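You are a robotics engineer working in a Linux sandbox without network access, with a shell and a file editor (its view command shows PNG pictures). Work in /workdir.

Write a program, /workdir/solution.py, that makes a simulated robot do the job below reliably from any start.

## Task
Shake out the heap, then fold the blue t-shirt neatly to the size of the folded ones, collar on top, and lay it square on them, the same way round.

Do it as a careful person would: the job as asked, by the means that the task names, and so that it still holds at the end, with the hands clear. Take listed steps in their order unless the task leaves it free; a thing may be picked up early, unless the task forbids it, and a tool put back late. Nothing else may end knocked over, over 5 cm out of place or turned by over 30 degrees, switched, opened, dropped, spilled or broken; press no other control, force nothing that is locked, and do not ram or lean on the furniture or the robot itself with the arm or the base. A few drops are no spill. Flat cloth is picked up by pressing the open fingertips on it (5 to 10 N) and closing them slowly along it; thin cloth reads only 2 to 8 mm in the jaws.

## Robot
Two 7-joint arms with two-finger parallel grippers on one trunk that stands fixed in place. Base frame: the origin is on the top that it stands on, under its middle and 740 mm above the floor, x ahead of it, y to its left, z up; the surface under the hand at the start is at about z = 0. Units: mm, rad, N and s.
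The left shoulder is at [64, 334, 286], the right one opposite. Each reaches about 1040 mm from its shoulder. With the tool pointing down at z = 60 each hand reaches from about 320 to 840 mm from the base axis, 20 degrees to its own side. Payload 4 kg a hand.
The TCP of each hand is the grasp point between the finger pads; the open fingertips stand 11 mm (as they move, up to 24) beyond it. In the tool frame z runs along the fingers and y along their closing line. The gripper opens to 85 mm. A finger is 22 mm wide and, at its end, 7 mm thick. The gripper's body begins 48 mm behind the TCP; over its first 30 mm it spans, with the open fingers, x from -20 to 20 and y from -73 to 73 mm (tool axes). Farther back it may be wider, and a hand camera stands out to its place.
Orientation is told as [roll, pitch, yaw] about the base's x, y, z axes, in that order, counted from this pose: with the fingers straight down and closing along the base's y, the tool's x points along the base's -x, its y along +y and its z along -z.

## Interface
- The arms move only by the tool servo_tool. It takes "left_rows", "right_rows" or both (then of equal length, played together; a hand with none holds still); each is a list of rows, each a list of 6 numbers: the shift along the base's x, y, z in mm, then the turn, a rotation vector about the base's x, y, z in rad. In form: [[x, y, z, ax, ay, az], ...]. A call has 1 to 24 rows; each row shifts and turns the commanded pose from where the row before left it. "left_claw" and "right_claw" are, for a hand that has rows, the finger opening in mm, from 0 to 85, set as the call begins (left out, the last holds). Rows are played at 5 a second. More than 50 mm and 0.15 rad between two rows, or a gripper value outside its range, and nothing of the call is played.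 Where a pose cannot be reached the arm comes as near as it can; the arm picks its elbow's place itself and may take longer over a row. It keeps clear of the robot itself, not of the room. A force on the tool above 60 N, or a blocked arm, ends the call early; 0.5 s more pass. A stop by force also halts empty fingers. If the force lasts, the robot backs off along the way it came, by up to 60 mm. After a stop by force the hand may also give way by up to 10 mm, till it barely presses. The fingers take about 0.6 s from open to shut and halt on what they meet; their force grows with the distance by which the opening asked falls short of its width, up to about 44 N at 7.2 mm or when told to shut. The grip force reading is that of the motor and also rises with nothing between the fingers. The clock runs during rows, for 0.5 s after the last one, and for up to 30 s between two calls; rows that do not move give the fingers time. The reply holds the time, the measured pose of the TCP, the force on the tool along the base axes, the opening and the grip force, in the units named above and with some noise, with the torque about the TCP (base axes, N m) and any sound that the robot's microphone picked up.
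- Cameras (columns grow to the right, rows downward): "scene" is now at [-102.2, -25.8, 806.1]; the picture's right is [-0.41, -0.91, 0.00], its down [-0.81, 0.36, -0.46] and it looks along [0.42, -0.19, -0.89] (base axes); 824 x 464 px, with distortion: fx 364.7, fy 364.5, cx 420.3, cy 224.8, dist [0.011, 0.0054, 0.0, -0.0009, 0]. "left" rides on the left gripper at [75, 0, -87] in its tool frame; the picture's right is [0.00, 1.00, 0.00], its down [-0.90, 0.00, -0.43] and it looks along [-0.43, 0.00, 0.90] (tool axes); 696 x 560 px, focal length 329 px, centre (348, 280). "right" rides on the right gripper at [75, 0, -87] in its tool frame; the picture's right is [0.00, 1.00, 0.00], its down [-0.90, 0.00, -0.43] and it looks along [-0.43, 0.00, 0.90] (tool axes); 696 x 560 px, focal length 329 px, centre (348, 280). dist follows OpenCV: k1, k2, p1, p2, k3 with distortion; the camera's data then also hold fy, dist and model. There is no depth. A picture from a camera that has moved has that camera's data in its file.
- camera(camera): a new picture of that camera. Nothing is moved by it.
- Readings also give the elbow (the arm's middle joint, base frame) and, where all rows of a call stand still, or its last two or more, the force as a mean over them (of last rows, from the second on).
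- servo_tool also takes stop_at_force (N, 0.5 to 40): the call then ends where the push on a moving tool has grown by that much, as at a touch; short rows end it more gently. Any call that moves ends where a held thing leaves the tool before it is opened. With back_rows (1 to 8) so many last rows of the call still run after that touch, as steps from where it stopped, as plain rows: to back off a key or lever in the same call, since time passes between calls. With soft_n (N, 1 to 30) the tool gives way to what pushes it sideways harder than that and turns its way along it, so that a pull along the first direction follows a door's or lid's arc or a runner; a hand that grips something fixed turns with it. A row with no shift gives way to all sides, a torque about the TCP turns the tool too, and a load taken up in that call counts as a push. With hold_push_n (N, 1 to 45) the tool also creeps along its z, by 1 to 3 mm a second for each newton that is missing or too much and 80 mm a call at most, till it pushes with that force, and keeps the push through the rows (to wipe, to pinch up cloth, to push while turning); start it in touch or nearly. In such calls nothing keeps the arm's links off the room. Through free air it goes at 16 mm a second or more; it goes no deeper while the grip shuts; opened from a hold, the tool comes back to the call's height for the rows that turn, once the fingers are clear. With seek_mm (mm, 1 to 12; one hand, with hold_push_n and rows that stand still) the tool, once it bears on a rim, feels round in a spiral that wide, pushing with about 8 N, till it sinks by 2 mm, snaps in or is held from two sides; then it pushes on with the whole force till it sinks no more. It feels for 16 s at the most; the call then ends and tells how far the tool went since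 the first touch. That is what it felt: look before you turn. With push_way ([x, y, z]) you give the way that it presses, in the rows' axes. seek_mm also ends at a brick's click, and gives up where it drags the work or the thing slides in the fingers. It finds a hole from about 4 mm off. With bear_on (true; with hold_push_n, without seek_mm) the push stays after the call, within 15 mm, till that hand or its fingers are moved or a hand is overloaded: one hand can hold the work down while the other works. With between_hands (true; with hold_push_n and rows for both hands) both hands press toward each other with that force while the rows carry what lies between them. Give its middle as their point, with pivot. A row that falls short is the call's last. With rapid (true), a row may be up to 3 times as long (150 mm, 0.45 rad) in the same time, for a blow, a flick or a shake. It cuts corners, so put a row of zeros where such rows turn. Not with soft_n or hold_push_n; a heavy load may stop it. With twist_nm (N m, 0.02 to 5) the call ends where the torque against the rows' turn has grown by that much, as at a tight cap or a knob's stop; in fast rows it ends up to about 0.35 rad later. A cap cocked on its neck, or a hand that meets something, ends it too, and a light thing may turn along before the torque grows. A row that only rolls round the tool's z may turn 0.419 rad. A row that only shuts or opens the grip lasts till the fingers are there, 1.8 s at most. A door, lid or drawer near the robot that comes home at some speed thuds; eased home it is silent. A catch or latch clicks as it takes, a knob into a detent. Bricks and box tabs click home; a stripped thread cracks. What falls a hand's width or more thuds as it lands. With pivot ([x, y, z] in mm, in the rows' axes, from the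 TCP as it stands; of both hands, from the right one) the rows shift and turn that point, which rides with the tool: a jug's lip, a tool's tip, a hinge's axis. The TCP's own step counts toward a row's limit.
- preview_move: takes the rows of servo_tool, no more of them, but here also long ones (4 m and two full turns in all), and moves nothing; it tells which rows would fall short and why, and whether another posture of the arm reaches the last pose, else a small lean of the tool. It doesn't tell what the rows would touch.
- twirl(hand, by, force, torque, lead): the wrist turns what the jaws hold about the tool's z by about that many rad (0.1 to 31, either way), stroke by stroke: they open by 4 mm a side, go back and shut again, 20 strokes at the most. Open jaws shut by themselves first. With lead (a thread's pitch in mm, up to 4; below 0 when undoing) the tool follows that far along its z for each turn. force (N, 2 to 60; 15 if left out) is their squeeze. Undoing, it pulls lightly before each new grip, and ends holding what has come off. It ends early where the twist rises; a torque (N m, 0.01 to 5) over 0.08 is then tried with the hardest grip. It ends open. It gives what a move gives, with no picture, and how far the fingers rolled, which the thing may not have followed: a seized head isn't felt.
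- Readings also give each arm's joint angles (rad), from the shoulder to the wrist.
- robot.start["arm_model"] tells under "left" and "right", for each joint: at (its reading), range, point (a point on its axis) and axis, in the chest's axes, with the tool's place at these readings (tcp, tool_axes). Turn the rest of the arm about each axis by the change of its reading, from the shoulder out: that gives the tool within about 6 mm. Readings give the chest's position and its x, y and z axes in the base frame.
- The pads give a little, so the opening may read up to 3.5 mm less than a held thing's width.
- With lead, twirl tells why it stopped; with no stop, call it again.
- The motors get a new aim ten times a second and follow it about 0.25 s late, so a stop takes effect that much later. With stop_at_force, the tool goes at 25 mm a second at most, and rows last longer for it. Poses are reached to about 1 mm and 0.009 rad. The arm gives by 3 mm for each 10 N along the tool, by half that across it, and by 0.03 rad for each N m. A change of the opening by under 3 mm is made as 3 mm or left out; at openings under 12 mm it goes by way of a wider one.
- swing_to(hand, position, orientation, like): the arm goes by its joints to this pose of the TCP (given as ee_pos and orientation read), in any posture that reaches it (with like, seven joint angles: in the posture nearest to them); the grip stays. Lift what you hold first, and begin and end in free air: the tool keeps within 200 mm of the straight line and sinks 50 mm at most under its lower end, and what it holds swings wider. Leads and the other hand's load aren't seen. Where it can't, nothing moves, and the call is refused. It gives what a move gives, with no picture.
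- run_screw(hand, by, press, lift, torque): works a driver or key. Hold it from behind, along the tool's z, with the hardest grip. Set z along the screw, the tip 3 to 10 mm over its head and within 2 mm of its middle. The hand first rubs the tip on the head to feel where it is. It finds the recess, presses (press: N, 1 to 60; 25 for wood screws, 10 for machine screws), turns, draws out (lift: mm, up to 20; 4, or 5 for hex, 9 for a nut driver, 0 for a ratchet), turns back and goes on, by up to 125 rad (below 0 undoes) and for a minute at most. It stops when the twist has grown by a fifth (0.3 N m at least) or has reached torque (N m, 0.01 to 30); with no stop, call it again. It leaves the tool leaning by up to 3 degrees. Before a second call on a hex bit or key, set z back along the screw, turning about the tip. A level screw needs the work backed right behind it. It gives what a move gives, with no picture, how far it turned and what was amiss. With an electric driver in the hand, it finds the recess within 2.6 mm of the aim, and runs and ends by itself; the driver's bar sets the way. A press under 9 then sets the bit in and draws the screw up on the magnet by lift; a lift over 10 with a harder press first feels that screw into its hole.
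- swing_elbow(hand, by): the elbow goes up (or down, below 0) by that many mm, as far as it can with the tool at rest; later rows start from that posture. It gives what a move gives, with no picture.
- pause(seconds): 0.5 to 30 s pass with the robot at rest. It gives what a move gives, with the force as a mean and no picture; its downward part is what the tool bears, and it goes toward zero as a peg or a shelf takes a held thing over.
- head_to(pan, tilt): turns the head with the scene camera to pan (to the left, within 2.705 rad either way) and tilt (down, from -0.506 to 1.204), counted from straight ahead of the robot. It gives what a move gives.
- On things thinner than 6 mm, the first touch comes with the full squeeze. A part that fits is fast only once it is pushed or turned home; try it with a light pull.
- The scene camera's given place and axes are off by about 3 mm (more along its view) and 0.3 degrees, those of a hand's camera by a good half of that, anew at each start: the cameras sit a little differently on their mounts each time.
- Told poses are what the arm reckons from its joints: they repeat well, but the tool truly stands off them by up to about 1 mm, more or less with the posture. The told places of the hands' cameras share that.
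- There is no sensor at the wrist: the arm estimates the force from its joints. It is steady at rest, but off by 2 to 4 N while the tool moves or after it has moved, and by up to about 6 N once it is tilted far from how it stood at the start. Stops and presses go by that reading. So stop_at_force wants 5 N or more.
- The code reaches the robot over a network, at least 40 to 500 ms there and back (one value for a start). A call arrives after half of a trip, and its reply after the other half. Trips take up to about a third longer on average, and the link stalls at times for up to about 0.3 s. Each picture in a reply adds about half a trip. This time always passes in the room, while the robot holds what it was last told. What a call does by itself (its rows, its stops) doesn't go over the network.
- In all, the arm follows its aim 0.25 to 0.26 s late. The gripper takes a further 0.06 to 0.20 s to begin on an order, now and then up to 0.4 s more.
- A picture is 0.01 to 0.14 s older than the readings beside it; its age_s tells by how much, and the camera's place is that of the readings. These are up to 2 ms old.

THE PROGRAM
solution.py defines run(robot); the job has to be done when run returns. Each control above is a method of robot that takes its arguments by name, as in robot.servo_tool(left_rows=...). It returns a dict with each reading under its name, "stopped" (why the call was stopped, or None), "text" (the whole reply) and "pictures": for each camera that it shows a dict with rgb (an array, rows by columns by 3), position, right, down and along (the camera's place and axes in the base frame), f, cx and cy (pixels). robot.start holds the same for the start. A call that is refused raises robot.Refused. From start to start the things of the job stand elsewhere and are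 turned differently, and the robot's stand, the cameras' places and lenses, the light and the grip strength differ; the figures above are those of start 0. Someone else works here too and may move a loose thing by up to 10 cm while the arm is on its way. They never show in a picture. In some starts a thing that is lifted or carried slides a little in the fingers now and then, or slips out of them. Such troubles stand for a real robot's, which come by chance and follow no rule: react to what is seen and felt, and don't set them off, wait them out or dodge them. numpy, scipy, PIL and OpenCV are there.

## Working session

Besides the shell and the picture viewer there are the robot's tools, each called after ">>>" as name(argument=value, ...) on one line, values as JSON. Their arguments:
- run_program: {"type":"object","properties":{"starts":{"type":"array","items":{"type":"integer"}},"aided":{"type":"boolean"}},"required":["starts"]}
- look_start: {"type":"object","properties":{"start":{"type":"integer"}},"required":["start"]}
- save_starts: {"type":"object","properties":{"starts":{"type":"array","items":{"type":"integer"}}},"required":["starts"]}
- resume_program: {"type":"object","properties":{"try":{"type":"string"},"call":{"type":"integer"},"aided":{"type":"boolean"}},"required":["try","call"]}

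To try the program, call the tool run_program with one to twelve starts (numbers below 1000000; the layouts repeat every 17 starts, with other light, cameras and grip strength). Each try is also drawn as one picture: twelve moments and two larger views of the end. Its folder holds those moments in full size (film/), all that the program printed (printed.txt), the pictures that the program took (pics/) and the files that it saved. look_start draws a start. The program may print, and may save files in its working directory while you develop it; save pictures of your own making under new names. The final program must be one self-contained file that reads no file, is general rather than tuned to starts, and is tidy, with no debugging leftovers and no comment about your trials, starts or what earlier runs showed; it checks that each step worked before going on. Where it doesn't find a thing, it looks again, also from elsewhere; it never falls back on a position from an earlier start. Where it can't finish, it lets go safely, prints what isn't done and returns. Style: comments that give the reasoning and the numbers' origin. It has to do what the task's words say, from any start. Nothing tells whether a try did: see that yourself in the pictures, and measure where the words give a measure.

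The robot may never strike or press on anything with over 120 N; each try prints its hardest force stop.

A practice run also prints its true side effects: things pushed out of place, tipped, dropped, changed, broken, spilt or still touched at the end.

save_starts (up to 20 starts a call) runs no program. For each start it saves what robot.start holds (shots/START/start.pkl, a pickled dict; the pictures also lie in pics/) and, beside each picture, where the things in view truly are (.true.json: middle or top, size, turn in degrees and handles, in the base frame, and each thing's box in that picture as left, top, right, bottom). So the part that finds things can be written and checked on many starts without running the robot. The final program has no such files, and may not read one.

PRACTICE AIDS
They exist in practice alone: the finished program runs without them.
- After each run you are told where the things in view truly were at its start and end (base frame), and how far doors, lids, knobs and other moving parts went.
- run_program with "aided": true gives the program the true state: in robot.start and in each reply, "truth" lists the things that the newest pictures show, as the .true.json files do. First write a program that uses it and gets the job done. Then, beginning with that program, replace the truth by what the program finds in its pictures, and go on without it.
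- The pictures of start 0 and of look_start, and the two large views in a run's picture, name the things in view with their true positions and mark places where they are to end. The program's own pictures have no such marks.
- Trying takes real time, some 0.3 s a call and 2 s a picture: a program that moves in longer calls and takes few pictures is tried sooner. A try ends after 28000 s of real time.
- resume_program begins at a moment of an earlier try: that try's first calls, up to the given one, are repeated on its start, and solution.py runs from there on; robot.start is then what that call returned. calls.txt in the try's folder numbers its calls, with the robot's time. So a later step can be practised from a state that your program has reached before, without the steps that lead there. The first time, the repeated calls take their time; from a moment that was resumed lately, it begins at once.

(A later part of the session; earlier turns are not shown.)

```bash
cd /workdir && cat src/b_shape.py
```

```text
# ---------------------------------------------------------------------------------------------- The shirt's shape
# On the shirt, u runs across from the middle and v from the collar's corners down to the hem. It is laid
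# with the collar to the robot's left, so its near side has u < 0.

# Half of the flat shirt's measured outline: neck, collar corner, shoulder, sleeve, cuff, armpit, hem.
OUTLINE = np.array([[0, 15], [30, 12], [57, 0], [155, 49], [215, 88], [272, 134], [209, 225], [168, 205],
                    [163, 478], [0, 478]], float)
COLLAR_CORNER, SLEEVE_TIP, HEM_CORNER = OUTLINE[[2, 5, 8]]
LENGTH = HEM_CORNER[1]
NEAR = np.array([-1, 1])                # mirrors a point to the near side
HOLD = 12.0                             # a pinch lies half a finger's width inside the cloth's edge
SLEEVE_GRIP = np.array([208.0, 98.0])   # on the sleeve's top edge: a pull from there also tautens the shoulder


def along_line(corners, step=6.0):
    parts = [np.linspace(a, b, max(2, int(np.linalg.norm(b - a) / step)), endpoint=False)
             for a, b in zip(corners[:-1], corners[1:])]
    return np.concatenate(parts)


# Stretches of the outline that lie free, and can be fitted, while the hands hold the far side.
NECKLINE = np.concatenate([OUTLINE[2:0:-1] * NEAR, OUTLINE[:3]])
NECK_EDGE = along_line(np.concatenate([[[-80, 12]], NECKLINE, [[80, 12]]]), 3.0)
COLLAR_EDGE = along_line(np.concatenate([[[-140, 42]], NECKLINE, [[95, 19]]]))
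SLEEVE_EDGE = along_line(np.concatenate([[[90, 16]], OUTLINE[3:6], [[235, 188]]]), 4.0) * NEAR
NEAR_EDGE = along_line(np.array([[-167, 250], HEM_CORNER * NEAR, [60, LENGTH]]))


class Axes:
    """A shirt's own frame on the table; at angle 0 its u is the base's x."""

    def __init__(self, origin, angle):
        self.origin, self.angle = np.asarray(origin, float), angle
        self.u, self.v = heading(angle), heading(angle - np.pi / 2)

    def out(self, points):
        return self.origin + np.asarray(points, float) @ np.array([self.u, self.v])

    def into(self, points):
        return (np.asarray(points, float) - self.origin) @ np.array([self.u, self.v]).T


def box_of(mask):
    """Middle, sides and turn of the smallest rectangle round the mask."""
    (x, y), (a, b), angle = cv2.minAreaRect(PLAN[mask].astype(np.float32))
    return np.array([x, y]), np.array([a, b]), np.radians(angle)


def area(mask):
    return mask.sum() * CELL ** 2


def filled(mask):
    return area(mask) / box_of(mask)[1].prod()


def depth_in(mask):
    """Signed distance from the mask's edge, above zero inside."""
    inside, outside = ndimage.distance_transform_edt(mask), ndimage.distance_transform_edt(~mask)
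    return CELL * np.where(mask, inside - 0.5, 0.5 - outside)


def corner(mask, region, way, inset):
    """A point of the mask in the region, inset from its edge, as far as it gets in the direction way."""
    points = PLAN[(depth_in(mask) >= inset) & region]
    if not len(points):
        raise Trouble('there is no cloth where a corner should be')
    reach = points @ unit(way)
    return points[reach > reach.max() - CELL].mean(0)


def table_corner(top):
    """Where the table's far edge (x) meets its right one (y). Medians pass over things that hide an edge."""
    far, right = np.where(top, X, -1e3).max(0), np.where(top, Y, 1e3).min(1)
    rough = np.percentile(far[top.any(0)], 70), np.percentile(right[top.any(1)], 30)
    return np.array([np.median(far[np.abs(Y[0] - rough[1] - 115) < 85]),
                     np.median(right[np.abs(X[:, 0] - rough[0] + 90) < 60])])


def fit_edge(mask, points, angles, anchor, region):
    """Lays points of the outline along the mask's edge. Gives their frame and by how much each one misses.

    The anchor is tried on all of the edge in the region, at all the angles (degrees), with the cloth on the
    side of the chest. Misses count up to 15 mm only, so that one fold cannot pull the whole fit aside.
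    """
    depth = depth_in(mask)
    to_chest = [0, 150] - points
    inner = points + 12 * to_chest / np.linalg.norm(to_chest, axis=1, keepdims=True)
    places = PLAN[::2, ::2][((np.abs(depth) < 5) & region)[::2, ::2]]
    if not len(places):
        raise Trouble('the shirt has no edge where it was laid')
    found = []
    for angle in np.radians(angles):
        turned = Axes([0, 0], angle)
        origins = places - turned.out(anchor)
        miss = np.minimum(np.abs(lookup(depth, origins[:, None] + turned.out(points), -99)), 15).mean(1)
        miss += 15 * (lookup(depth, origins[:, None] + turned.out(inner), -99) < 0).mean(1)
        # In hundredths of a radian, the angle moves the points about as much as mm of the origin do.
        found.append((miss.min(), *origins[miss.argmin()], 100 * angle))
    rough = np.array(min(found)[1:])

    def placed(shift):
        return Axes((rough + shift)[:2], (rough + shift)[2] / 100)

    def misses(shift):
        return lookup(depth, placed(shift).out(points), -99)

    shift = optimize.least_squares(misses, np.ones(3), loss='cauchy', f_scale=3, diff_step=0.1).x
    return placed(shift), misses(shift)


def free_sleeve(shirt):
    """The frame of a shirt that lies along its diagonal with a sleeve toward the robot, else None.

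    The diagonal from a sleeve's tip to the opposite hem corner runs at 40 to 50 degrees to the shirt's middle
    line. A flat sleeve fits its outline to about one pixel of the scene camera, which is 2.5 mm.
    """
    axes, misses = fit_edge(shirt, SLEEVE_EDGE, np.arange(19, 76, 4), SLEEVE_TIP * NEAR, X < X[shirt].min() + 50)
    print('diagonal', np.minimum(np.abs(misses), 15).mean(), axes.origin, np.degrees(axes.angle), area(shirt))  # dbg
    return axes if np.minimum(np.abs(misses), 15).mean() < 2.6 and 20 < np.degrees(axes.angle) < 65 else None


def neck_offset(mask, axes):
    """How far along u the collar lies off the frame's middle line."""
    shifts = np.moveaxis(np.mgrid[-50:51:2, -24:25:2], 0, -1).reshape(-1, 2)
    misses = np.abs(lookup(depth_in(mask), axes.out(shifts[:, None] + NECK_EDGE), -99))
    return shifts[np.minimum(misses, 10).mean(1).argmin(), 0]


def centred(mask, axes):
    """The frame on a folded shirt's middle line, from the collar on; its length, and its width every 20 mm."""
    u, v = axes.into(PLAN[mask]).T
    # The sloping shoulders and a slanting hem are no part of the sides.
    rows = np.arange(v.max() - 30, v.min() + 40, -20)
    if len(rows) < 6:
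        raise Trouble('the folded shirt is not seen whole')
    sides = np.array([(row.min(), row.max()) for row in (u[np.abs(v - k) < 3] for k in rows)])
    print('outline v', v.min().round(), v.max().round(), '\n   near', sides[::-1, 0].round(), '\n   far ', sides[::-1, 1].round())  # dbg
    slope, offset = np.polyfit(rows, sides.mean(1), 1)
    middle = Axes(axes.out([offset + slope * v.min(), v.min()]), axes.angle + np.arctan(slope))
    return middle, np.ptp(v), np.ptp(sides, axis=1)


def end_corners(mask, axes, inset):
    """Spots (u, v) in the two corners at the end that lies away from the collar."""
    u, v = axes.into(PLAN[mask]).T
    band = u[np.abs(v - v.max() + 45) < 8]
    # The two grippers need 108 mm between their middles.
    inset = min(inset, (np.ptp(band) - 108) / 2)
    if inset < 0:
        raise Trouble('the end is too narrow for both hands')
    spots = {}
    for hand, across in (('left', band.min() + inset), ('right', band.max() - inset)):
        # Both fingertips have to be on the cloth, also where its end is rounded or slants.
        edge = min(v[np.abs(u - across - k * SIDE[hand]) < 3].max() for k in (-inset / 2, 10))
        spots[hand] = np.array([across, edge - HOLD])
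    print('corners', spots)  # dbg
    return spots
```

```bash
cd /workdir && sed -n 1,340p src/c_job.py
```

```text
# ---------------------------------------------------------------------------------------------- The job

AT_TABLE = [(-0.2, 1.05), (0.15, 1.0), (-0.5, 1.1)]     # pan and tilt: at the table's middle, left and right
AT_HANGING = (-0.15, 0.7)
# Here the hands hide neither heap nor pile from the head, and their own cameras see the table.
PARK = {'left': np.array([470.0, 330.0, 330.0]), 'right': np.array([470.0, -480.0, 330.0])}
# Once the cloth is gathered in the jaws, the hem's grip is this far from the shirt's middle line, and the
# sleeve's is farther by RISE. With the left hand higher by as much, the shirt hangs square.
HEM_GRIP = 148.0
RISE = 49.0
# Each long crease is aimed this far inside the pile's edge, since the cloth bulges round it. At the hem
# (right hand) it is more, because that end spreads while the package hangs and must stay out of sight.
TAPER = {'left': 15, 'right': 44}
# The far flap is folded from a taut hold and the near one from a slack one, which shifts the strip away
# from the robot. Both creases are set back by this much.
SETBACK = {'left': 22, 'right': 11}
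ATTEMPTS = 8
PATIENCE = 2000     # s, about five times what the job takes; after that no new attempt is begun
PATIENCE = 900  # dbg


class Job:
    def __init__(self, robot):
        self.robot = robot
        self.arms = Arms(robot)
        self.eyes = Eyes(robot)
        self.far = self.right = None                    # the table's edges
        self.pile = self.goal = None                    # the pile's plan, and its frame from the collar on
        self.width = self.length = self.height = None   # the pile's size
        self.print_at = self.print_area = None          # the print on its top shirt

    def out_of_time(self):
        return self.arms.last['time_s'] > PATIENCE

    def park(self, hands=HANDS):
        for hand in hands:
            self.arms.swing(hand, PARK[hand], inward(hand, 20))

    # Looking

    def look_down(self, spot):
        """The left hand's view from 440 above a spot, where a folded shirt fits in beside the fingers."""
        turn = inward('left', 10)
        self.arms.go('left', at(spot, 440) - turn @ HAND_CAMERA, turn)
        return self.eyes.look('left')

    def survey(self):
        for head in AT_TABLE:
            self.park()
            try:
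                self.measure_table(self.eyes.scene(*head))
                return
            except FAULTS as fault:
                print(f'Looking again from elsewhere: {fault}.')
                self.eyes.shift.clear()
        raise Trouble('the heap and the pile were not found')

    def measure_table(self, view):
        """Learns the table's hue in each camera, finds its edges, and tells the pile from the heap."""
        eyes = self.eyes
        eyes.calibrate('scene', view, (X > 50) & (X < 480) & (Y > -350))
        top = view.table_top()
        near = {hand: eyes.look(hand) for hand in HANDS}
        for hand in HANDS:
            eyes.calibrate(hand, near[hand], opened(top, 8))
        # The head's camera is up to 10 mm off on the table; the right hand sees the same corner from close by.
        rough, fine = table_corner(top), table_corner(near['right'].table_top())
        eyes.shift['scene'] = fine - rough if np.abs(fine - rough).max() < 20 else np.zeros(2)
        view.origin += at(eyes.shift['scene'], 0)
        self.far, self.right = rough + eyes.shift['scene']
        things = blobs(self.cloth_plan(view, 4), 2500)
        if len(things) < 2:
            raise Trouble('the heap and the pile are not both seen')
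        # The pile is the one that fills its rectangle better.
        heap, self.pile = sorted(things[:2], key=filled)
        print('table', self.far, self.right, eyes.shift, 'fill', [(round(filled(t), 2), *box_of(t)[:2]) for t in things])  # dbg
        self.measure_pile(heap)

    def measure_pile(self, shirt):
        """Measures the pile from above, leaving out the loose shirt beside it."""
        middle, near = box_of(self.pile)[0], grown(self.pile, 30) & ~grown(shirt, 6)
        views = [self.look_down(middle + [ahead, 0]) for ahead in (90, -10)]
        inner = PLAN[depth_in(self.pile) > 35]

        def likeness(z):
            points = np.c_[inner, np.full(len(inner), z)]
            return np.corrcoef([view.sample(view.hue[..., 1], points, 0) for view in views])[0, 1]

        # At the pile's height the print falls on the same place in both views.
        self.height = max(np.arange(10.0, 120), key=likeness)
        top = largest(opened(self.cloth_plan(views[1], self.height - 4) & near, 4), 'the pile')
        middle, sizes, angle = box_of(top)
        printed = (views[1].plan(views[1].printed(), self.height) > 0.5) & top
        if area(printed) < 1500:
            raise Trouble('the print on the pile is not seen')
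        # The print lies below the neckline, which puts it off the middle toward the fold.
        k = max(range(4), key=lambda k: (PLAN[printed].mean(0) - middle) @ heading(angle + k * np.pi / 2))
        down = heading(angle + k * np.pi / 2)
        # The rounded rims reach a few mm beyond the top that is seen.
        self.length, self.width = sizes[k % 2] + 8, sizes[1 - k % 2] + 4
        self.goal = Axes(middle - down * self.length / 2, np.radians(bearing(down) + 90))
        self.print_at, self.print_area = self.goal.into(PLAN[printed].mean(0)), area(printed)
        print('pile', middle, bearing(down), self.width, self.length, self.height, likeness(self.height), self.print_at, area(printed))  # dbg

    def cloth_plan(self, view, z):
        """All blue cloth on the table or held just beyond its edges, taken to be z high."""
        blue = opened(view.plan(view.blue, z, -1) > 0, 2)
        return ndimage.binary_fill_holes(closed(blue, 2)) & (Y > self.right - 80) & (X < self.far + 180)

    def shirt_plan(self, view, z):
        return largest(opened(self.cloth_plan(view, z) & ~grown(self.pile, 8), 3), 'the shirt')

    def follow_pile(self, view):
        """Takes over the pile's new place if someone has moved it, which may be by up to 100 mm."""
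        middle, sizes, _ = box_of(self.pile)
        for thing in blobs(self.cloth_plan(view, 4), 8000):
            place, size, _ = box_of(thing)
            alike = np.abs(np.sort(size) - np.sort(sizes)).max() < 15 and filled(thing) > 0.8
            if alike and 15 < np.linalg.norm(place - middle) < 130:
                self.pile = thing
                print('pile moved', place)  # dbg

    def look_at_table(self, z=4.0):
        """The head's view and the shirt's plan in it."""
        for head in AT_TABLE:
            view = self.eyes.scene(*head)
            self.follow_pile(view)
            try:
                return view, self.shirt_plan(view, z)
            except Trouble:
                continue
        raise Trouble('the shirt is not seen on the table')

    def in_the_clear(self):
        """Where a hand can press on the table: off its edges, the pile and the robot's foot."""
        return (X > 135) & (X < self.far - 25) & (Y > self.right + 20) & ~grown(self.pile, 35)

    # Shaking out

    def pick_up(self):
        """Takes the shirt by its middle, from the table or else from the pile. Says with which hand."""
        arms = self.arms
        try:
            shirt = self.look_at_table(30)[1] & self.in_the_clear()
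        except Trouble:
            shirt = np.zeros_like(self.pile)
        depth = depth_in(shirt)
        on_table = shirt.any() and depth.max() > HOLD
        spot = PLAN[blobs(depth > 0.8 * depth.max(), 1)[0]].mean(0) if on_table else box_of(self.pile)[0]
        # On the pile only the top 15 mm of the 40 of a folded shirt are entered, so nothing under it is caught.
        floor = 0 if on_table else self.height + 25
        hand = 'right' if spot[1] < 0 else 'left'
        turn = arms.reachable(hand, at(spot, floor + 15), inward(hand, 0, 20) @ LEANS)
        arms.go(hand, at(spot, 250) + [120, 0, 0], turn, claw=50)
        # A heap (under half of the flat shirt's area) is gripped as high as can be, to catch few layers.
        for z in (60, 35, 12) if on_table and area(shirt) < 80000 else ():
            arms.go(hand, at(spot, z), turn, claw=50)
            if arms.close(hand):
                break
            arms.open([hand], 50)
        else:
            arms.pinch({hand: (spot, -90 * SIDE[hand])}, spot + [20, 0], floor=floor)
        arms.go(hand, at(spot, floor + 250) + [60, 0, 0])
        return hand

    def hang_pose(self, hand, ahead=0.45):
        """Over the table, so that a slip drops the shirt there, and high enough to reach in under 600 mm of it."""
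        return np.array([min(400.0, self.far - 120), -40.0, 855.0]), frame([ahead, -0.87 * SIDE[hand], -0.2], UP)

    def hang_from(self, holder):
        """One hand holds the shirt up; the other lets go and waits beside its lower end."""
        arms, free = self.arms, OTHER[holder]
        if free in arms.holding:
            arms.open([free], 85)
            place, turn = arms.pose(free)
            arms.go(free, place - 70 * turn[:, 2])
        top, turn = self.hang_pose(holder)
        waiting = at(top, 420) + [100, SIDE[free] * 290, 0], frame([0.2, -SIDE[free], -0.05], UP)
        arms.move({holder: [(top, turn)], free: [waiting]})
        # With its first joint turned so far, the arm's elbow has dropped and would get in the way.
        if arms.last[free + '_joint angles'][0] > 0.5:
            arms.swing(free, *waiting)

    def lowest_tip(self, views, top):
        """Of the space under the hand, keeps what is cloth in all the views, and gives its lowest point."""
        points = np.moveaxis(np.mgrid[-170:171:4, -170:171:4, -620:-150:3], 0, -1).reshape(-1, 3) + top
        for view, cloth, margin in views:
            points = points[view.off(cloth, points) < margin]
        if len(points) < 50:
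            raise Trouble('the hanging shirt is not seen')
        # The five lowest points may be strays. Of two equally low tips, one is taken and not the air between.
        low = np.sort(points[:, 2])[5]
        lowest = points[points[:, 2] <= low + 3.5]
        seed = lowest[np.argmin(np.linalg.norm(lowest - lowest.mean(0), axis=1))]
        tip = points[(points[:, 2] < low + 10) & (np.linalg.norm(points[:, :2] - seed[:2], axis=1) < 35)]
        print('tip', tip.mean(0).round(), low, 'spread', np.ptp(tip, axis=0), len(tip))  # dbg
        return at(tip.mean(0), low + 2)

    def take_lowest(self, holder, depth):
        """The free hand grips the lowest tip, depth above its end. Gives the hanging length; None for a miss."""
        arms, eyes, free = self.arms, self.eyes, OTHER[holder]
        top, turn = arms.place(holder), frame([-0.3, -SIDE[free], 0.05], UP)
        way, views = turn[:, 2], []

        def look_from(place):
            # The camera rides above the fingers; level with the tip it sees no other cloth behind it.
            arms.go(free, place - 62 * UP, turn, claw=85)
            view = eyes.look(free)
            views.insert(0, (view, view.hanging(), 1.5))

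        # The head's view gives the rough height; two views from the side, 140 mm apart, give the place.
        head = eyes.scene(*AT_HANGING)
        sheet = np.moveaxis(np.mgrid[0:1, -100:101:5, -620:-150:4], 0, -1).reshape(-1, 3) + top
        seen = sheet[head.off(head.hanging(), sheet) < 1]
        if len(seen) < 20:
            raise Trouble('the hanging shirt is not seen')
        for ahead in (135, -5):
            look_from(at(top, np.sort(seen[:, 2])[3] + 20) + [ahead, 190 * SIDE[free], 0])
        # By now the shirt has stopped swinging. The head's camera is the less exact, so it gets more margin.
        head = eyes.scene(*AT_HANGING)
        views.append((head, head.cloth(), 8))
        look_from(self.lowest_tip(views, top) - 105 * at(way, 0))
        grasp = self.lowest_tip(views, top) + depth * UP + (TIP + 3) * way
        arms.move({free: [(grasp - 90 * way, turn), (grasp, turn)]}, step=30)
        if not arms.close(free):
            arms.open([free], 85)
            arms.go(free, grasp - 150 * way)
            return None
        return top[2] - grasp[2]

    def hand_over(self, old, length):
        """Brings the hands level and apart, with the cloth slack, so that it falls clear of the hand that opens."""
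        new = OTHER[old]
        span = max(0.7 * length, 200) - 40
        level = at(self.hang_pose(new)[0], 620) + [0, SIDE[new] * 0.3 * span, 0]
        aside = level + [0, SIDE[old] * span, -40]
        self.arms.move({new: [(level, frame([0.2, -SIDE[new], -0.2], UP))],
                        old: [(aside, frame([0.4, -SIDE[old], -0.5], UP))]})
        self.hang_from(new)

    def shake_out(self, holder, at_tip):
        """Shakes and goes hand over hand to the lowest tip, until opposite tips are held. Gives their distance."""
        self.hang_from(holder)
        grips, misses = int(at_tip), 0
        while misses < 4:
            self.arms.shake(90)
            length = self.take_lowest(holder, 10 + 6 * min(misses, 2))
            print('length', length)  # dbg
            if length is None:
                # The next try grips deeper, with the shirt turned.
                misses += 1
                self.arms.go(holder, *self.hang_pose(holder, (0.45, 1.4, 0.0)[misses % 3]))
            # The diagonal is 550 mm, less what the grips gather; a shirt that hangs under 440 is still doubled.
            elif (grips >= 1 and length > 440) or (grips >= 2 and length > 400) or grips >= 4:
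                return length
            else:
                self.hand_over(holder, length)
                holder, grips, misses = OTHER[holder], grips + 1, 0
        raise Trouble('the hanging shirt could not be gripped')

    def lay_diagonal(self, length):
        """Spreads the two tips, shakes, and draws the shirt over the table, away from the robot.

        What hangs trails behind and so comes to lie nearest the robot. Only the right hand keeps its hold.
        """
        arms, span = self.arms, np.clip(length - 22, 220, 505)
        # The left end stays half the diagonal clear of the pile, as far as the table's right edge allows.
        middle = np.clip(Y[self.pile].min() - 275, self.right + 195, self.right + 265)

        def both(x, z, tilt, ahead=0):
            # The left hand stays above the pile's height.
            return {h: [([x, middle + SIDE[h] * span / 2, max(z, 60 * SIDE[h])], inward(h, tilt, ahead))]
                    for h in HANDS}

        arms.move(both(420, 485, 55))
        arms.shake(70)
        end = self.far - 85
        start = max(end - 330, 200)
        legs = both(start, 365, 45, 15), both(start + 50, 250, 40), both(end, 20, 35)
        arms.move({h: sum((leg[h] for leg in legs), []) for h in HANDS})
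        arms.let_go(['left'], 50)
        self.park(['left'])

    def take_sleeve(self, axes):
        """The left hand pinches the free sleeve. Says whether it has caught nothing else."""
        arms, spot = self.arms, axes.out(SLEEVE_GRIP * NEAR)
        arms.pinch({'left': (spot, bearing(axes.v))}, axes.out([0, LENGTH / 2]), lean=21)
        arms.go('left', at(spot, 130))
        # A gathered sleeve reads under 4 mm; with more, the body lay under it.
        return arms.last['left_opening'] < 3.95

    def take_other_tip(self, shirt, hand, way):
        """Lets go, and with this hand takes the shirt's farthest tip in the direction way."""
        # The last 100 mm before the table's right edge are too far across for the left arm.
        arms, spot = self.arms, corner(shirt, self.in_the_clear() & (Y > self.right + 100), way, HOLD)
        arms.let_go(['right'], 50)
        self.park(['right'])
        arms.pinch({hand: (spot, -90 * SIDE[hand])}, PLAN[shirt].mean(0), lean=15)
        arms.go(hand, at(spot, 130))

    # Laying flat: the left hand holds a sleeve and the right one the hem corner of the same side

    def sag(self):
        """How far the held edge hangs under the line between the hands."""
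        view, (left, right) = self.eyes.scene(*AT_HANGING), map(self.arms.place, HANDS)
        cloth, plumb = view.cloth(), np.outer(np.arange(120), -UP)
        return np.median([np.argmax(view.sample(cloth, left + k * (right - left) + plumb, 0) > 0.5)
                          for k in (0.5, 0.6, 0.7)])

    def hold_side(self, span, twist):
        """Holds the shirt up, spreads the hands till its edge is nearly taut, and shakes it. Gives the span.

        Turning the left hand by twist (degrees) keeps the held sleeve from rolling the shoulder in.
        """
        arms = self.arms

        def spread():
            # At a height of 500 the shirt, 420 wide from the grips to the other sleeve's tip, hangs free.
            return {'left': [([380, span - 335, 500 + RISE], downward(twist - 90, 8))],
                    'right': [([380, -335, 500], inward('right', 25))]}

        # The hands rise first and spread afterwards, so that they never pull against each other.
        arms.move({h: [([380, arms.place(h)[1], path[0][0][2] - 170], inward(h, 20))] + path
                   for h, path in spread().items()})
        for _ in range(3):
            sag = self.sag()
            print('sag', sag, span)  # dbg
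            if sag < 20:
                break
            # An edge that sags in a V is longer than its span by 2 sag^2 / span.
            span += min(3 + 2 * sag ** 2 / span, 25)
            arms.move(spread())
        arms.shake(60)
        print('sag', self.sag(), span)  # dbg
        return span

    def lay_side(self, span, twist, brush):
        """Lowers the hanging shirt onto the table while drawing it away from the robot, and looks at it.

        With brush, the lower sleeve is first dragged over the table once, which turns it out if it is tucked in.
```

```bash
cd /workdir && sed -n 340,660p src/c_job.py
```

```text
        With brush, the lower sleeve is first dragged over the table once, which turns it out if it is tucked in.
        """
        # The shirt lies between the pile and the table's right edge.
        collar = min(Y[self.pile].min() - 10, self.right + LENGTH + 45)
        foot = np.clip(self.far - 360, 165, 200)
        # Each station is the hands' x, and how much of the shirt has reached the table by then.
        stations = [(150, -28), (160, 30), (300, 45), (300, -28)] * brush
        stations += [(90, -28), (105, 10), (foot, 40), (foot + 155, 190), (foot + 245, 300)]
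        # The right hand, with its wrist leaning outward, cannot come as near the trunk as the left one.
        nearest, places = {'left': 90, 'right': 195}, {}
        for h in HANDS:
            drop = HEM_GRIP + RISE * (h == 'left') + SLEEVE_TIP[0]
            places[h] = np.array([(max(x, nearest[h]), collar - SLEEVE_GRIP[1], drop - down)
                                  for x, down in stations + [(foot + drop - 46, drop - 16)]])
        # The right hand's y keeps the distance between the hands, and so the edge taut, all the way.
        offset = ((places['left'] - places['right']) ** 2).sum(1)
        places['right'][:, 1] -= np.sqrt(span ** 2 + RISE ** 2 - offset)
        paths = {'left': [(p, downward(twist - 90, 8)) for p in places['left'][:-1]],
                 'right': [(p, inward('right', 20)) for p in places['right'][:-1]]}
        self.arms.move({h: paths[h] + [(places[h][-1], inward(h, 16, -9))] for h in HANDS})
        return self.laid(Axes([foot + 230, collar - 15], 0))

    def laid(self, guess):
        """The laid shirt's frame, whether its print shows, and how far it is off a flat shirt.

        The three misses are those of the near side with the hem, of the collar end, and of the near sleeve,
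        which has to reach out to within 22 mm of its flat length.
        """
        view, shirt = self.look_at_table()
        depth, hem = depth_in(shirt), guess.out(HEM_CORNER * NEAR)
        near = np.linalg.norm(PLAN - hem, axis=2) < 110 + max(0, -lookup(depth, [hem])[0])
        axes, _ = fit_edge(shirt, np.r_[COLLAR_EDGE, NEAR_EDGE], np.arange(-16, 17, 4), HEM_CORNER * NEAR, near)
        misses = [np.percentile(np.abs(lookup(depth, axes.out(edge), -99)), 85) for edge in (NEAR_EDGE, COLLAR_EDGE)]
        misses.append(max(0, axes.into(PLAN[shirt])[:, 0].min() + SLEEVE_TIP[0] - 22))
        # The print covers 8000 mm2; a fifth of it is enough to tell the front.
        front = area((view.plan(view.printed()) > 0.5) & shirt) > 1500
        print('laid', axes.origin, round(np.degrees(axes.angle), 1), 'print', front, 'near/collar/sleeve', np.round(misses), 'grips', [axes.into(self.arms.place(h)[:2]) for h in HANDS])  # dbg
        # The collar is what has to end in the middle, so the middle line is drawn through it.
        neck = neck_offset(shirt, axes)
        print('neck', neck)  # dbg
        return Axes(axes.out([neck, 0]), axes.angle - neck / LENGTH), front, misses

    def pull_straight(self, axes):
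        """Drags the laid shirt till it is taut across and square, with room to fold inside the far edge."""
        arms = self.arms
        ends = axes.out([[0, 0], [0, LENGTH]])[:, 0]
        goal = Axes([max(self.far - 20 - self.width / 2, ends.max()), axes.origin[1]], 0)
        spots = {h: axes.into(arms.place(h)[:2]) for h in HANDS}
        spots = {h: goal.out([max(u, HEM_GRIP + RISE * (h == 'left') - 10), v]) for h, (u, v) in spots.items()}
        # With the hands over 110 beyond the edge, the far crease would be off the table.
        over = max(0, max(x for x, _ in spots.values()) - self.far - 110)
        arms.move({h: [(at(spots[h] - [over, 0], 16), None)] for h in HANDS})
        return self.laid(goal)

    def take_near_side(self, axes, at_tip):
        """Pinches the near hem corner and the near sleeve: at its tip to fold, on its top edge to lift."""
        shirt = self.look_at_table()[1] & (Y > self.right + 2)
        v = axes.into(PLAN)[..., 1]
        upper, outward = v < LENGTH / 2 - 10, -axes.u - 0.3 * axes.v
        sleeve = upper & (X > 135)
        spots = {'left': corner(shirt, sleeve, outward, 14), 'right': corner(shirt, v > 300, axes.v - axes.u, HOLD)}
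        if not at_tip:
            # The grip goes 195 from the collar's corner; the pinch gathers the cloth from there to SLEEVE_GRIP.
            tip = corner(shirt, upper, outward, 3)
            back = np.clip(np.linalg.norm(axes.into(tip) - COLLAR_CORNER * NEAR) - 195, 18, 44)
            ring = np.abs(np.linalg.norm(PLAN - tip, axis=2) - back) < 3
            spots['left'] = corner(shirt, sleeve & ring, -axes.v, 11)
        self.arms.pinch({h: (spots[h], bearing(SIDE[h] * axes.v)) for h in HANDS}, axes.out([0, 300]),
                        lean=9 if at_tip else 21)
        print('near', {h: axes.into(self.arms.place(h)[:2]) for h in HANDS})  # dbg

    def turn_over(self, axes):
        """Drops the far side inside the table's edge and takes the near one. Gives a span that is still slack."""
        arms = self.arms
        arms.move({h: [(arms.place(h) + [-25, 0, 55], None), ([self.far - 65, arms.place(h)[1], 55], None)]
                   for h in HANDS})
        arms.let_go(HANDS, 50)
        self.take_near_side(axes, False)
        # On the flat shirt the two grips are 370 apart.
        return np.clip(np.linalg.norm(arms.place('left') - arms.place('right')), 300, 368)

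    def lay_flat(self):
        """Lays the shirt and turns it over until it lies flat on its front. Gives its frame.

        It is turned over at least once, since only grips taken on flat cloth are exact enough to fold with.
        If it does not come flat, it is left hanging from both hands and None is returned.
        """
        span = 350.0
        for turns in range(5):
            for twist, brush in ((25, False), (45, True)):
                span = self.hold_side(span, twist)
                axes, front, (side, collar, sleeve) = self.lay_side(span, twist, brush)
                ready = turns and not front and side < 20 and abs(np.degrees(axes.angle)) < 8
                # A second lay with the same grips helps against a tucked sleeve or a rolled shoulder only.
                if side > 45 or (sleeve < 40 and not (ready and collar > 16)):
                    break
            if ready and collar < 20:
                axes, _, (side, collar, sleeve) = self.pull_straight(axes)
                # Half of the 25 mm that the folded shirt may be off is allowed here.
                if max(side, collar) < 12 + turns and sleeve < 45:
                    return axes
            # Turning over mends small faults. With large ones the corners are not where they seem to be.
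            if side > 45 or collar > 100 or turns - front >= 3:
                break
            span = self.turn_over(axes)
        self.hold_side(span, 0)
        return None

    def open_out(self):
        """From a heap to a shirt that lies flat on its front and is held by its far side. Gives its frame."""
        holder, at_tip, swapped = self.pick_up(), False, False
        for _ in range(6):
            self.lay_diagonal(self.shake_out(holder, at_tip))
            shirt = self.look_at_table()[1]
            axes = free_sleeve(shirt)
            # Spread along its diagonal, the shirt covers 70000 mm2 or more. If it does and shows no sleeve
            # where one should be, the right hand has the sleeve's end and needs the hem's.
            swapped = axes is None and not swapped and area(shirt) > 66000
            holder, at_tip = 'right' if swapped else 'left', True
            if axes is None:
                self.take_other_tip(shirt, holder, [0.3, 1] if swapped else [-1, 0])
            elif not self.take_sleeve(axes):
                at_tip = False
            elif (axes := self.lay_flat()) is not None:
                return axes
            if self.out_of_time():
                break
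        raise Trouble('the shirt would not lie flat')

    # Folding

    def fold_side(self, axes, side):
        """Carries the held sleeve and hem corner over the crease on that side of u (1 is far, -1 near)."""
        arms, paths = self.arms, {}
        for h in HANDS:
            start = flat = axes.into(arms.place(h)[:2])
            if h == 'left':
                # However the sleeve lies now, it is landed as if it sloped down by 35 degrees, and 22 mm
                # lower still, so that the folded shoulder stays below the collar.
                root = COLLAR_CORNER * [side, 1]
                flat = root + np.linalg.norm(start - root) * heading(np.radians(35)) * [side, 1] + [0, 22]
            flap = side * (flat[0] + SETBACK[h]) - (self.width / 2 - TAPER[h])
            # The crease's round takes up 10 mm of cloth.
            land = flat - [side * (2 * flap - 10), 0]
            # The hands keep their sideways lean. The arc is lower than the flap is long, so nothing is dragged.
            lean = -np.degrees(np.arcsin(arms.pose(h)[1][1, 2])) * SIDE[h]
            ahead = 0 if side > 0 else 28
            print('fold', side, h, start, land)  # dbg
            paths[h] = [(at(axes.out(start + k * (land - start)), 14 + lift * flap), inward(h, lean, ahead * k))
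                        for k, lift in ((0.2, 0.45), (0.5, 0.7), (0.8, 0.45), (1.0, 0.0))]
        arms.move(paths, step=30)
        arms.let_go(HANDS)

    def fold_half(self, axes):
        """Checks the strip that the two side folds have left, and folds its hem up. Gives its frame."""
        arms = self.arms
        self.park()
        shirt = self.look_at_table(10)[1]
        axes, length, widths = centred(shirt, axes)
        # The strip may be narrow, since it spreads by 15 to 20 mm when it is folded again and stacked.
        if abs(length - LENGTH) > 30 or not -45 < widths.max() - self.width < 20 or widths.min() < self.width / 2:
            raise Trouble(f'the sides did not fold straight ({length:.0f} by {widths.min():.0f} to '
                          f'{widths.max():.0f} mm)')
        print('neck', neck_offset(shirt, axes))  # dbg
        if abs(neck_offset(shirt, axes)) > 24:
            raise Trouble('the collar is not in the middle')
        spots = end_corners(shirt & (Y > self.right + 2), axes, 20)
        arms.pinch({h: (axes.out(spots[h]), bearing(SIDE[h] * axes.v)) for h in HANDS}, axes.out([0, LENGTH / 2]),
                   lean=15, floor=3)
        # The thick fold's round takes up 9 mm. The hem is landed 25 short, so that it stays behind the collar.
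        fold = self.length + 9
        arc = [(0.08, 0.25), (0.25, 0.6), (0.5, 0.85), (0.8, 0.5), (1.0, 0.0)]
        arms.move({h: [(at(axes.out([u, v + k * (2 * (fold - v) + 25)]), 22 + lift * (v - fold)), arms.pose(h)[1])
                       for k, lift in arc] for h, (u, v) in spots.items()})
        arms.let_go(HANDS)
        return axes

    # Stacking

    def take_folded(self, axes):
        """Checks the package's size, measures the pile afresh, and pinches the package at its fold."""
        self.park()
        self.look_at_table()
        middle = axes.out([0, self.length / 2])
        shirt = self.shirt_plan(self.look_down(middle), 12)
        _, length, widths = centred(shirt, axes)
        # These are the 25 mm allowed either way, less the 10 mm that the package grows when it is stacked.
        if not -28 < length - self.length < 16 or not -34 < widths.max() - self.width < 14:
            raise Trouble(f'the folded shirt is not the size of the others ({length:.0f} by {widths.max():.0f} mm)')
        self.measure_pile(shirt)
        shirt = self.shirt_plan(self.look_down(middle), 12)
        spots = end_corners(shirt, axes, 28)
        self.arms.pinch({h: (axes.out(spots[h]), bearing(SIDE[h] * axes.u)) for h in HANDS}, middle, lean=27, floor=5)

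    def stack(self, axes):
        """Lifts the package by its fold, hangs its collar end over the pile's, and lays it down toward the fold."""
        arms, goal = self.arms, self.goal
        across = (arms.place('right') - arms.place('left')) * [0.5, 0.5, 0]
        turns = {h: arms.pose(h)[1] for h in HANDS}
        # At this height of the hands the collar just touches the pile.
        hang = self.height + self.length - 15
        # The hands get no nearer the trunk than x = 175. They end with the held fold over the pile's.
        first, last = max(-12, 175 - goal.origin[0]), self.length - HOLD + 1
        # Turned over end for end, the package's u runs against the pile's.
        turned = np.radians(bearing(-goal.u) - bearing(across))
        lifted = (arms.place('left') + across)[:2] - 60 * axes.v
        over_pile = goal.out([0, 370 - goal.origin[0]])
        # Each station is the hands' middle, their height, the share of the turn done, and their lean in degrees.
        stations = [(lifted, 110, 0, 0), (lifted, hang + 30, 0, 0)]
        stations += [(lifted + k * (over_pile - lifted), hang + 40, k, 15 * k) for k in (0.25, 0.5, 0.75, 1)]
        stations += [(goal.out([0, first]), hang + 15, 1, 30), (goal.out([0, last]), self.height + 15, 1, 30)]
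        paths = {h: [] for h in HANDS}
        for middle, z, k, lean in stations:
            spin = Rotation.from_rotvec(at(goal.u, 0) * np.radians(lean)) * Rotation.from_rotvec(UP * k * turned)
            for h in HANDS:
                place = at(middle, z) - SIDE[h] * spin.apply(across) * [1, 1, 0]
                paths[h].append((place, spin.as_matrix() @ turns[h]))
        # The break between the two moves lets the package stop swinging.
        arms.move({h: path[:-1] for h, path in paths.items()})
        arms.move({h: path[-1:] for h, path in paths.items()}, step=25)
        arms.let_go(HANDS)
        self.park()

    def check_stack(self):
        """Compares the stack's outline and its print, from above, with those of the pile before."""
        goal = self.goal
        view = self.look_down(goal.out([0, self.length / 2]))
        self.park(['left'])
        # The laid shirt is widest about 12 above the pile, and its print lies about 32 above it.
        top = largest(self.cloth_plan(view, self.height + 12) & grown(self.pile, 120), 'the pile')
        printed = (view.plan(view.printed(), self.height + 32) > 0.5) & top
        u, v = goal.into(PLAN[top]).T
        over = np.array([-u.min() - self.width / 2, u.max() - self.width / 2, -v.min(), v.max() - self.length])
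        print('check over', over, 'print off', goal.into(PLAN[printed].mean(0)) - self.print_at, area(printed))  # dbg
        # Edges and size may be 25 mm off. The pile's rounded fold adds 5 mm to what is seen at that end.
        if (over > [21, 21, 18, 26]).any() or np.ptp(u) - self.width > 25 or np.ptp(v) - self.length > 29:
            raise Trouble('the shirt overhangs the pile')
        # The outline cannot show a shirt that lies short of an edge or is turned under; the print does. On the
        # loose shirt it is 20 mm nearer the collar than on the folded ones.
        if area(printed) < 0.75 * self.print_area:
            raise Trouble('the shirt does not lie smooth and front up on the pile')
        if (np.abs(goal.into(PLAN[printed].mean(0)) - self.print_at + [0, 20]) > [24, 22]).any():
            raise Trouble('the shirt does not lie square on the pile')

    def fold_and_stack(self):
        axes = self.open_out()
        self.fold_side(axes, 1)
        self.take_near_side(axes, True)
        self.fold_side(axes, -1)
        axes = self.fold_half(axes)
        self.take_folded(axes)
        self.stack(axes)
        self.check_stack()

    # Giving up an attempt

    def lower_held(self):
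        """Brings what is held over the clear middle of the table and lowers it; an empty hand stays aside."""
        arms = self.arms
        arms.still(HANDS, 2)
        arms.holding = {h for h in arms.holding if arms.has_cloth(h)}
        if not arms.holding:
            return
        arms.move({h: [(at(arms.place(h), max(arms.place(h)[2], 280)), None)] for h in HANDS}, slack=80)
        paths = {}
        for h in HANDS:
            aside, low = (110 * (len(arms.holding) - 1), 80) if h in arms.holding else (330, 330)
            spot = [self.far - 190, -150 + SIDE[h] * aside]
            heights = (max(arms.place(h)[2], 330) if h in arms.holding else low, low)
            paths[h] = [(at(spot, z), inward(h, 30)) for z in heights]
        arms.move(paths, slack=400)

    def put_down(self):
        """Puts down whatever is held, lets go and parks. A fault on the way does not keep it from letting go."""
        arms = self.arms
        for _ in range(3):
            try:
                self.lower_held()
                break
            except (Trouble, self.robot.Refused) as fault:
                print(f'While putting the shirt down: {fault}.')
        arms.open(HANDS, 50)
        for hand in HANDS:
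            try:
                arms.go(hand, at(arms.place(hand), max(arms.place(hand)[2], 250)), slack=80)
            except (Trouble, self.robot.Refused) as fault:
                print(f'While lifting the {hand} hand: {fault}.')
        for hand in HANDS:
            try:
                self.park([hand])
            except (Trouble, self.robot.Refused) as fault:
                print(f'While parking the {hand} hand: {fault}.')


def run(robot):
    job, faults = Job(robot), (*FAULTS, robot.Refused)
    try:
        job.survey()
    except faults as fault:
        print(f'Not done: {fault}; the heap has not been touched.')
        return
    for _ in range(ATTEMPTS):
        try:
            job.fold_and_stack()
            print('The shirt lies folded on the pile.')
            return
        except faults as fault:
            print(f'This attempt is given up: {fault}.')
            job.put_down()
        if job.out_of_time():
            break
    print('Not done: the shirt does not lie neatly folded on the pile.')
```

```bash
cd /workdir && cat dev/twist.py; cat dev/fake.py; cat dev/build.py; cat dev/final.py; cat dev/sum.sh; ls dev runs | head -150
```

```text
exec(open('dev/fake.py').read())
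import re,sys,io,contextlib,os
from geo import ortho
tiles=[]
for d in sorted(sum((glob.glob('runs/'+r+'*') for r in sys.argv[1:]),[])):
    sts=sorted(glob.glob(d+'/s*_lay_side.st'))
    for st in sts:
        n=int(os.path.basename(st)[1:4]); fs=[f for f in sorted(glob.glob(d+'/p*_scene.pkl')) if int(os.path.basename(f)[1:4])>n]
        if not fs or pic(fs[0])['tag']!='lay_side': continue
        p=pic(fs[0]); r=Fake(int(d.split('start')[1])%17); job=Job(r); load_state(job,st); job.eyes.head=AT_TABLE[0]
        r.camera=lambda camera:{'pictures':{camera:p}}
        collar=min(Y[job.pile].min()-10,job.right+LENGTH+45); foot=np.clip(job.far-360,165,200)
        guess=Axes([foot+230,collar-15],0)
        with contextlib.redirect_stdout(io.StringIO()):
            try: axes,front,m=job.laid(guess)
            except Trouble: continue
        if max(m[:2])<45: continue
        view,shirt=job.look_at_table(); shirt&=Y>job.right+2
        a=guess; v=a.into(PLAN)[...,1]
        tip=corner(shirt,v<229,-a.u-0.3*a.v,3)
        hem=corner(shirt,v>300,1.5*a.v-a.u,HOLD); hem0=corner(shirt,v>300,a.v-a.u,HOLD)
        c=np.array(p['truth']['own_corners'])[:,:2]
        e=np.linalg.norm(c[:2]-hem,axis=1).min(); es=np.linalg.norm(c[2:]-tip,axis=1).min()
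        print(d[5:],n,'angle %.0f'%np.degrees(axes.angle),np.round(m),'tip',a.into(tip).round(),'hem',a.into(hem).round(),'err hem %.0f (%.0f) tip %.0f'%(e,np.linalg.norm(c[:2]-hem0,axis=1).min(),es))
        s=2.0; im=ortho(p,120,620,-420,140,s,3); im=np.clip(im*1.4,0,255).astype(np.uint8)[:,:,::-1].copy()
        px=lambda q:(int((140-q[1])/s),int((620-q[0])/s))
        for q in (tip,hem): cv2.circle(im,px(q),4,(0,0,255),-1)
        for q in c: cv2.circle(im,px(q),2,(255,0,255),-1)
        cv2.putText(im,'%s %d'%(d[5:].replace('start',''),n),(2,240),0,0.45,(0,0,0),1); tiles.append(im)
from show import sheet
sheet(tiles,7,'/tmp/a.png')
# kinematic stand-in for the robot: checks reach along the rows
exec(open('/workdir/dev/load.py').read())
import kin
np.set_printoptions(precision=1,suppress=True,linewidth=200)
class Fake:
    Refused=RuntimeError
    def __init__(s,start=0):
        s.start=pickle.load(open(f'/workdir/shots/{start}/start.pkl','rb')); s.A={h:kin.Arm(s.start,h) for h in HANDS}
        s.q={h:np.array(s.start[h+'_joint angles']) for h in HANDS}; s.t=0; s.verbose=True
    def rep(s):
        r={'stopped':None,'time_s':s.t}
        for h in HANDS:
            t,R,_,_=s.A[h].fk(s.q[h]); r[h+'_ee_pos']=t; r[h+'_orientation']=Rotation.from_matrix(R@LEVEL_TOOL).as_euler('xyz'); r[h+'_opening']=3; r[h+'_joint angles']=s.q[h]; r[h+'_mean force']=[0,0,0]
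        return r
    def swivel(s,h):
        t,R,P,_=s.A[h].fk(s.q[h]); S,E,W=P[1],P[3],P[5]; n=unit(W-S); up=unit(UP-n*n[2])
        return np.degrees(np.arctan2((E-S)@np.cross(up,n),(E-S)@up))
    def gap(s):
        pts={}
        for h in HANDS:
            t,R,P,_=s.A[h].fk(s.q[h]); pts[h]=np.concatenate([np.linspace(P[0],P[1],5),np.linspace(P[1],P[3],10),np.linspace(P[3],P[5],10),np.linspace(P[5],t-70*R[:,2],8),[t+R@[75,0,-87]]])
        return np.linalg.norm(pts['left'][:,None]-pts['right'][None],axis=2).min()
    def servo_tool(s,**k):
        hs=[h for h in HANDS if h+'_rows' in k]; n=len(k[hs[0]+'_rows']); s.t+=0.2*n+0.8; assert n<=24
        pose={h:s.A[h].fk(s.q[h])[:2] for h in hs}; worst={h:0 for h in hs}; lim={h:np.zeros(7) for h in hs}; gap=1e3
        for i in range(n):
            for h in hs:
                row=np.array(k[h+'_rows'][i]); f=3 if k.get('rapid') else 1
                assert np.linalg.norm(row[:3])<=50*f and np.linalg.norm(row[3:])<=0.15*f,row
                pose[h]=(pose[h][0]+row[:3],Rotation.from_rotvec(row[3:]).as_matrix()@pose[h][1])
                s.q[h],e=kin.ik(s.A[h],*pose[h],s.q[h]); worst[h]=max(worst[h],e); lim[h]=np.maximum(lim[h],np.abs(s.q[h])/s.A[h].rng[:,1])
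            gap=min(gap,s.gap())
        for h in hs:
            bad=worst[h]>0.01 or lim[h].max()>0.985 or gap<100
            if s.verbose or bad: print('  ',h[0],n,pose[h][0].round(),'fingers',(pose[h][1][:,2]*100).round(),'q',s.q[h],'sw %.0f gap %.0f'%(s.swivel(h),gap),'LIMIT %s e %.2f'%(np.flatnonzero(lim[h]>0.985)+1,worst[h]) if bad else '')
        return s.rep()
    def swing_to(s,hand,position,orientation,like):
        R=Rotation.from_euler('xyz',orientation).as_matrix()@LEVEL_TOOL; rg=np.random.default_rng(0); out=[]
        for i in range(12):
            q,e=kin.ik(s.A[hand],np.array(position),R,np.array(like)+(i>0)*rg.normal(0,0.6,7))
            if e<1e-3: out.append(q)
        s.q[hand]=min(out,key=lambda q:np.linalg.norm(q-like)); s.t+=3
        if s.verbose: print('   swing',hand[0],np.round(position),s.q[hand],'sw %.0f'%s.swivel(hand))
        return s.rep()
    def pause(s,seconds): return s.rep()
    def head_to(s,**k): return s.rep()
def load_state(job,f):
    st=pickle.loads(zlib.decompress(open(glob.glob(f)[0],'rb').read())); job.__dict__.update({k:Axes(*v[1:]) if isinstance(v,tuple) and isinstance(v[0],str) else v for k,v in st['job'].items()}); job.eyes.table_hue=st['hue']; job.eyes.shift=st.get('shift',{}); return st
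def surveyed(d):
    s=int(d.split('start')[1]); job=Job(Fake(s%17)); job.robot.verbose=False
    seq=iter(sorted(glob.glob(d+'/p*.pkl'))); job.robot.camera=lambda camera:{'pictures':{camera:pic(next(seq))}}
    import io,contextlib
    job.measure_pile=lambda *a:None
    with contextlib.redirect_stdout(io.StringIO()): job.survey()
    del job.measure_pile
    return job
import functools,subprocess
surveyed=functools.lru_cache(None)(surveyed)
def picks(run,tags,cam='scene'): return subprocess.getoutput(f'python3 /workdir/dev/pick.py {run} {tags} {cam}').split()
import sys,glob,base64,re,os
# build.py [experiment.py] [state.st ...]
src=''.join(open(f).read() for f in sorted(glob.glob('/workdir/src/*.py')))
exp=''; states=[]
for a in sys.argv[1:]:
    if a.endswith('.py'): exp+=open(a).read()
    if a.endswith('.st'):
        n=int(os.path.basename(a)[1:].split('_')[0]); t=0; d=os.path.dirname(a)
        for l in open(d+'/log.txt'):
            m=re.match(r'#(\d+) \w+ t ([\d.]+)',l)
            if m and int(m[1])<=n: t=float(m[2])
        states.append((t,n,int(d.split('start')[1]),base64.b64encode(open(a,'rb').read()).decode())); print(a,t,n)
stages=open('/workdir/dev/stages.txt').read().split()
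import pickle
st=pickle.load(open('/workdir/shots/0/start.pkl','rb'))
out=src+'\n'+exp+'\nSTAGES=%r\nSTATES=%r\nMODEL=%r\n'%(stages,states,{k:st[k] for k in('arm_model','chest position')})+open('/workdir/dev/tail.py').read()
open('/workdir/solution.py','w').write(out); compile(out,'s','exec'); print('built')
import glob
src=''.join(open(f).read() for f in sorted(glob.glob('/workdir/src/*.py')))
out=''.join(l for l in src.splitlines(True) if not l.rstrip().endswith('# dbg'))
compile(out,'s','exec'); open('/workdir/solution.py','w').write(out); print('final built',len(out.splitlines()),'lines; longest',max(map(len,out.splitlines())))
#!/bin/bash
for d in $(ls -d runs/$1* | sort -t t -k3 -n); do echo "--- $d"; awk '/^#[0-9]+ [a-z_]+ t [0-9]/{t=$4} /^(length|sag|diagonal|laid|neck|picked|Looking|check|Starting|This attempt|While|Not done|The shirt|pile moved|Traceback|[A-Za-z]*Error)/{ if ($1=="length") printf "L%d ",$2; else if ($1=="sag") printf "s%d@%d ",$2,$3; else print "[" t "] " $0}' $d/log.txt | sed 's/array//g; s/np.float[0-9]*//g; s/near\/collar\/sleeve//; s/\.[0-9]\{3,\}//g; s/  */ /g' | cut -c1-200; done
dev:
b.sh
base.py
build.py
crop.py
diag.py
droop.py
dry.py
e1.py
e2.py
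e3.py
e4.py
e5.py
e6.py
e7.py
e8.py
e9.py
endfit.py
expo.py
f1.py
f2.py
fake.py
final.py
flap.py
flare.py
flip2.py
flip3.py
flips.py
geo.py
hang.py
hangs.py
hv.py
kin.py
load.py
neck.py
pick.py
piles.py
pred.py
pred2.py
res.sh
res2.py
sag.py
seq.py
seq2.py
show.py
skew.py
src_v1
src_v10
src_v10b
src_v11
src_v2
src_v3
src_v4
src_v5
src_v6
src_v7
src_v8
src_v9
stages.txt
strip.py
sum.sh
tail.py
top.py
twist.py
var.py
x1.py
x2.py
x3.py
x4.py
x5.py
x6.py
x7.py
xlib.py
y1.py
y2.py
ylib.py

runs:
002_start9
003_start0
004_start0
004_start1
004_start12
004_start5
005_start0
006_start0
007_start0
008_start0
009_start0
010_start0
011_start0
012_start0
012_start1
012_start10
012_start12
012_start3
012_start5
013_start0
014_start0
015_start0
016_start0
017_start0
018_start0
019_start0
019_start1
019_start12
019_start3
019_start5
019_start6
020_start6
021_start12
022_start0
022_start1
022_start10
022_start12
022_start13
022_start16
022_start2
022_start3
022_start5
022_start6
022_start7
022_start9
023_start0
023_start1
023_start12
023_start13
023_start2
023_start3
023_start5
023_start9
024_start0
024_start13
024_start3
024_start5
025_start13
026_start13
027_start34
027_start35
027_start36
027_start37
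027_start38
027_start39
027_start40
027_start41
027_start42
027_start43
027_start44
027_start45
028_start46
```

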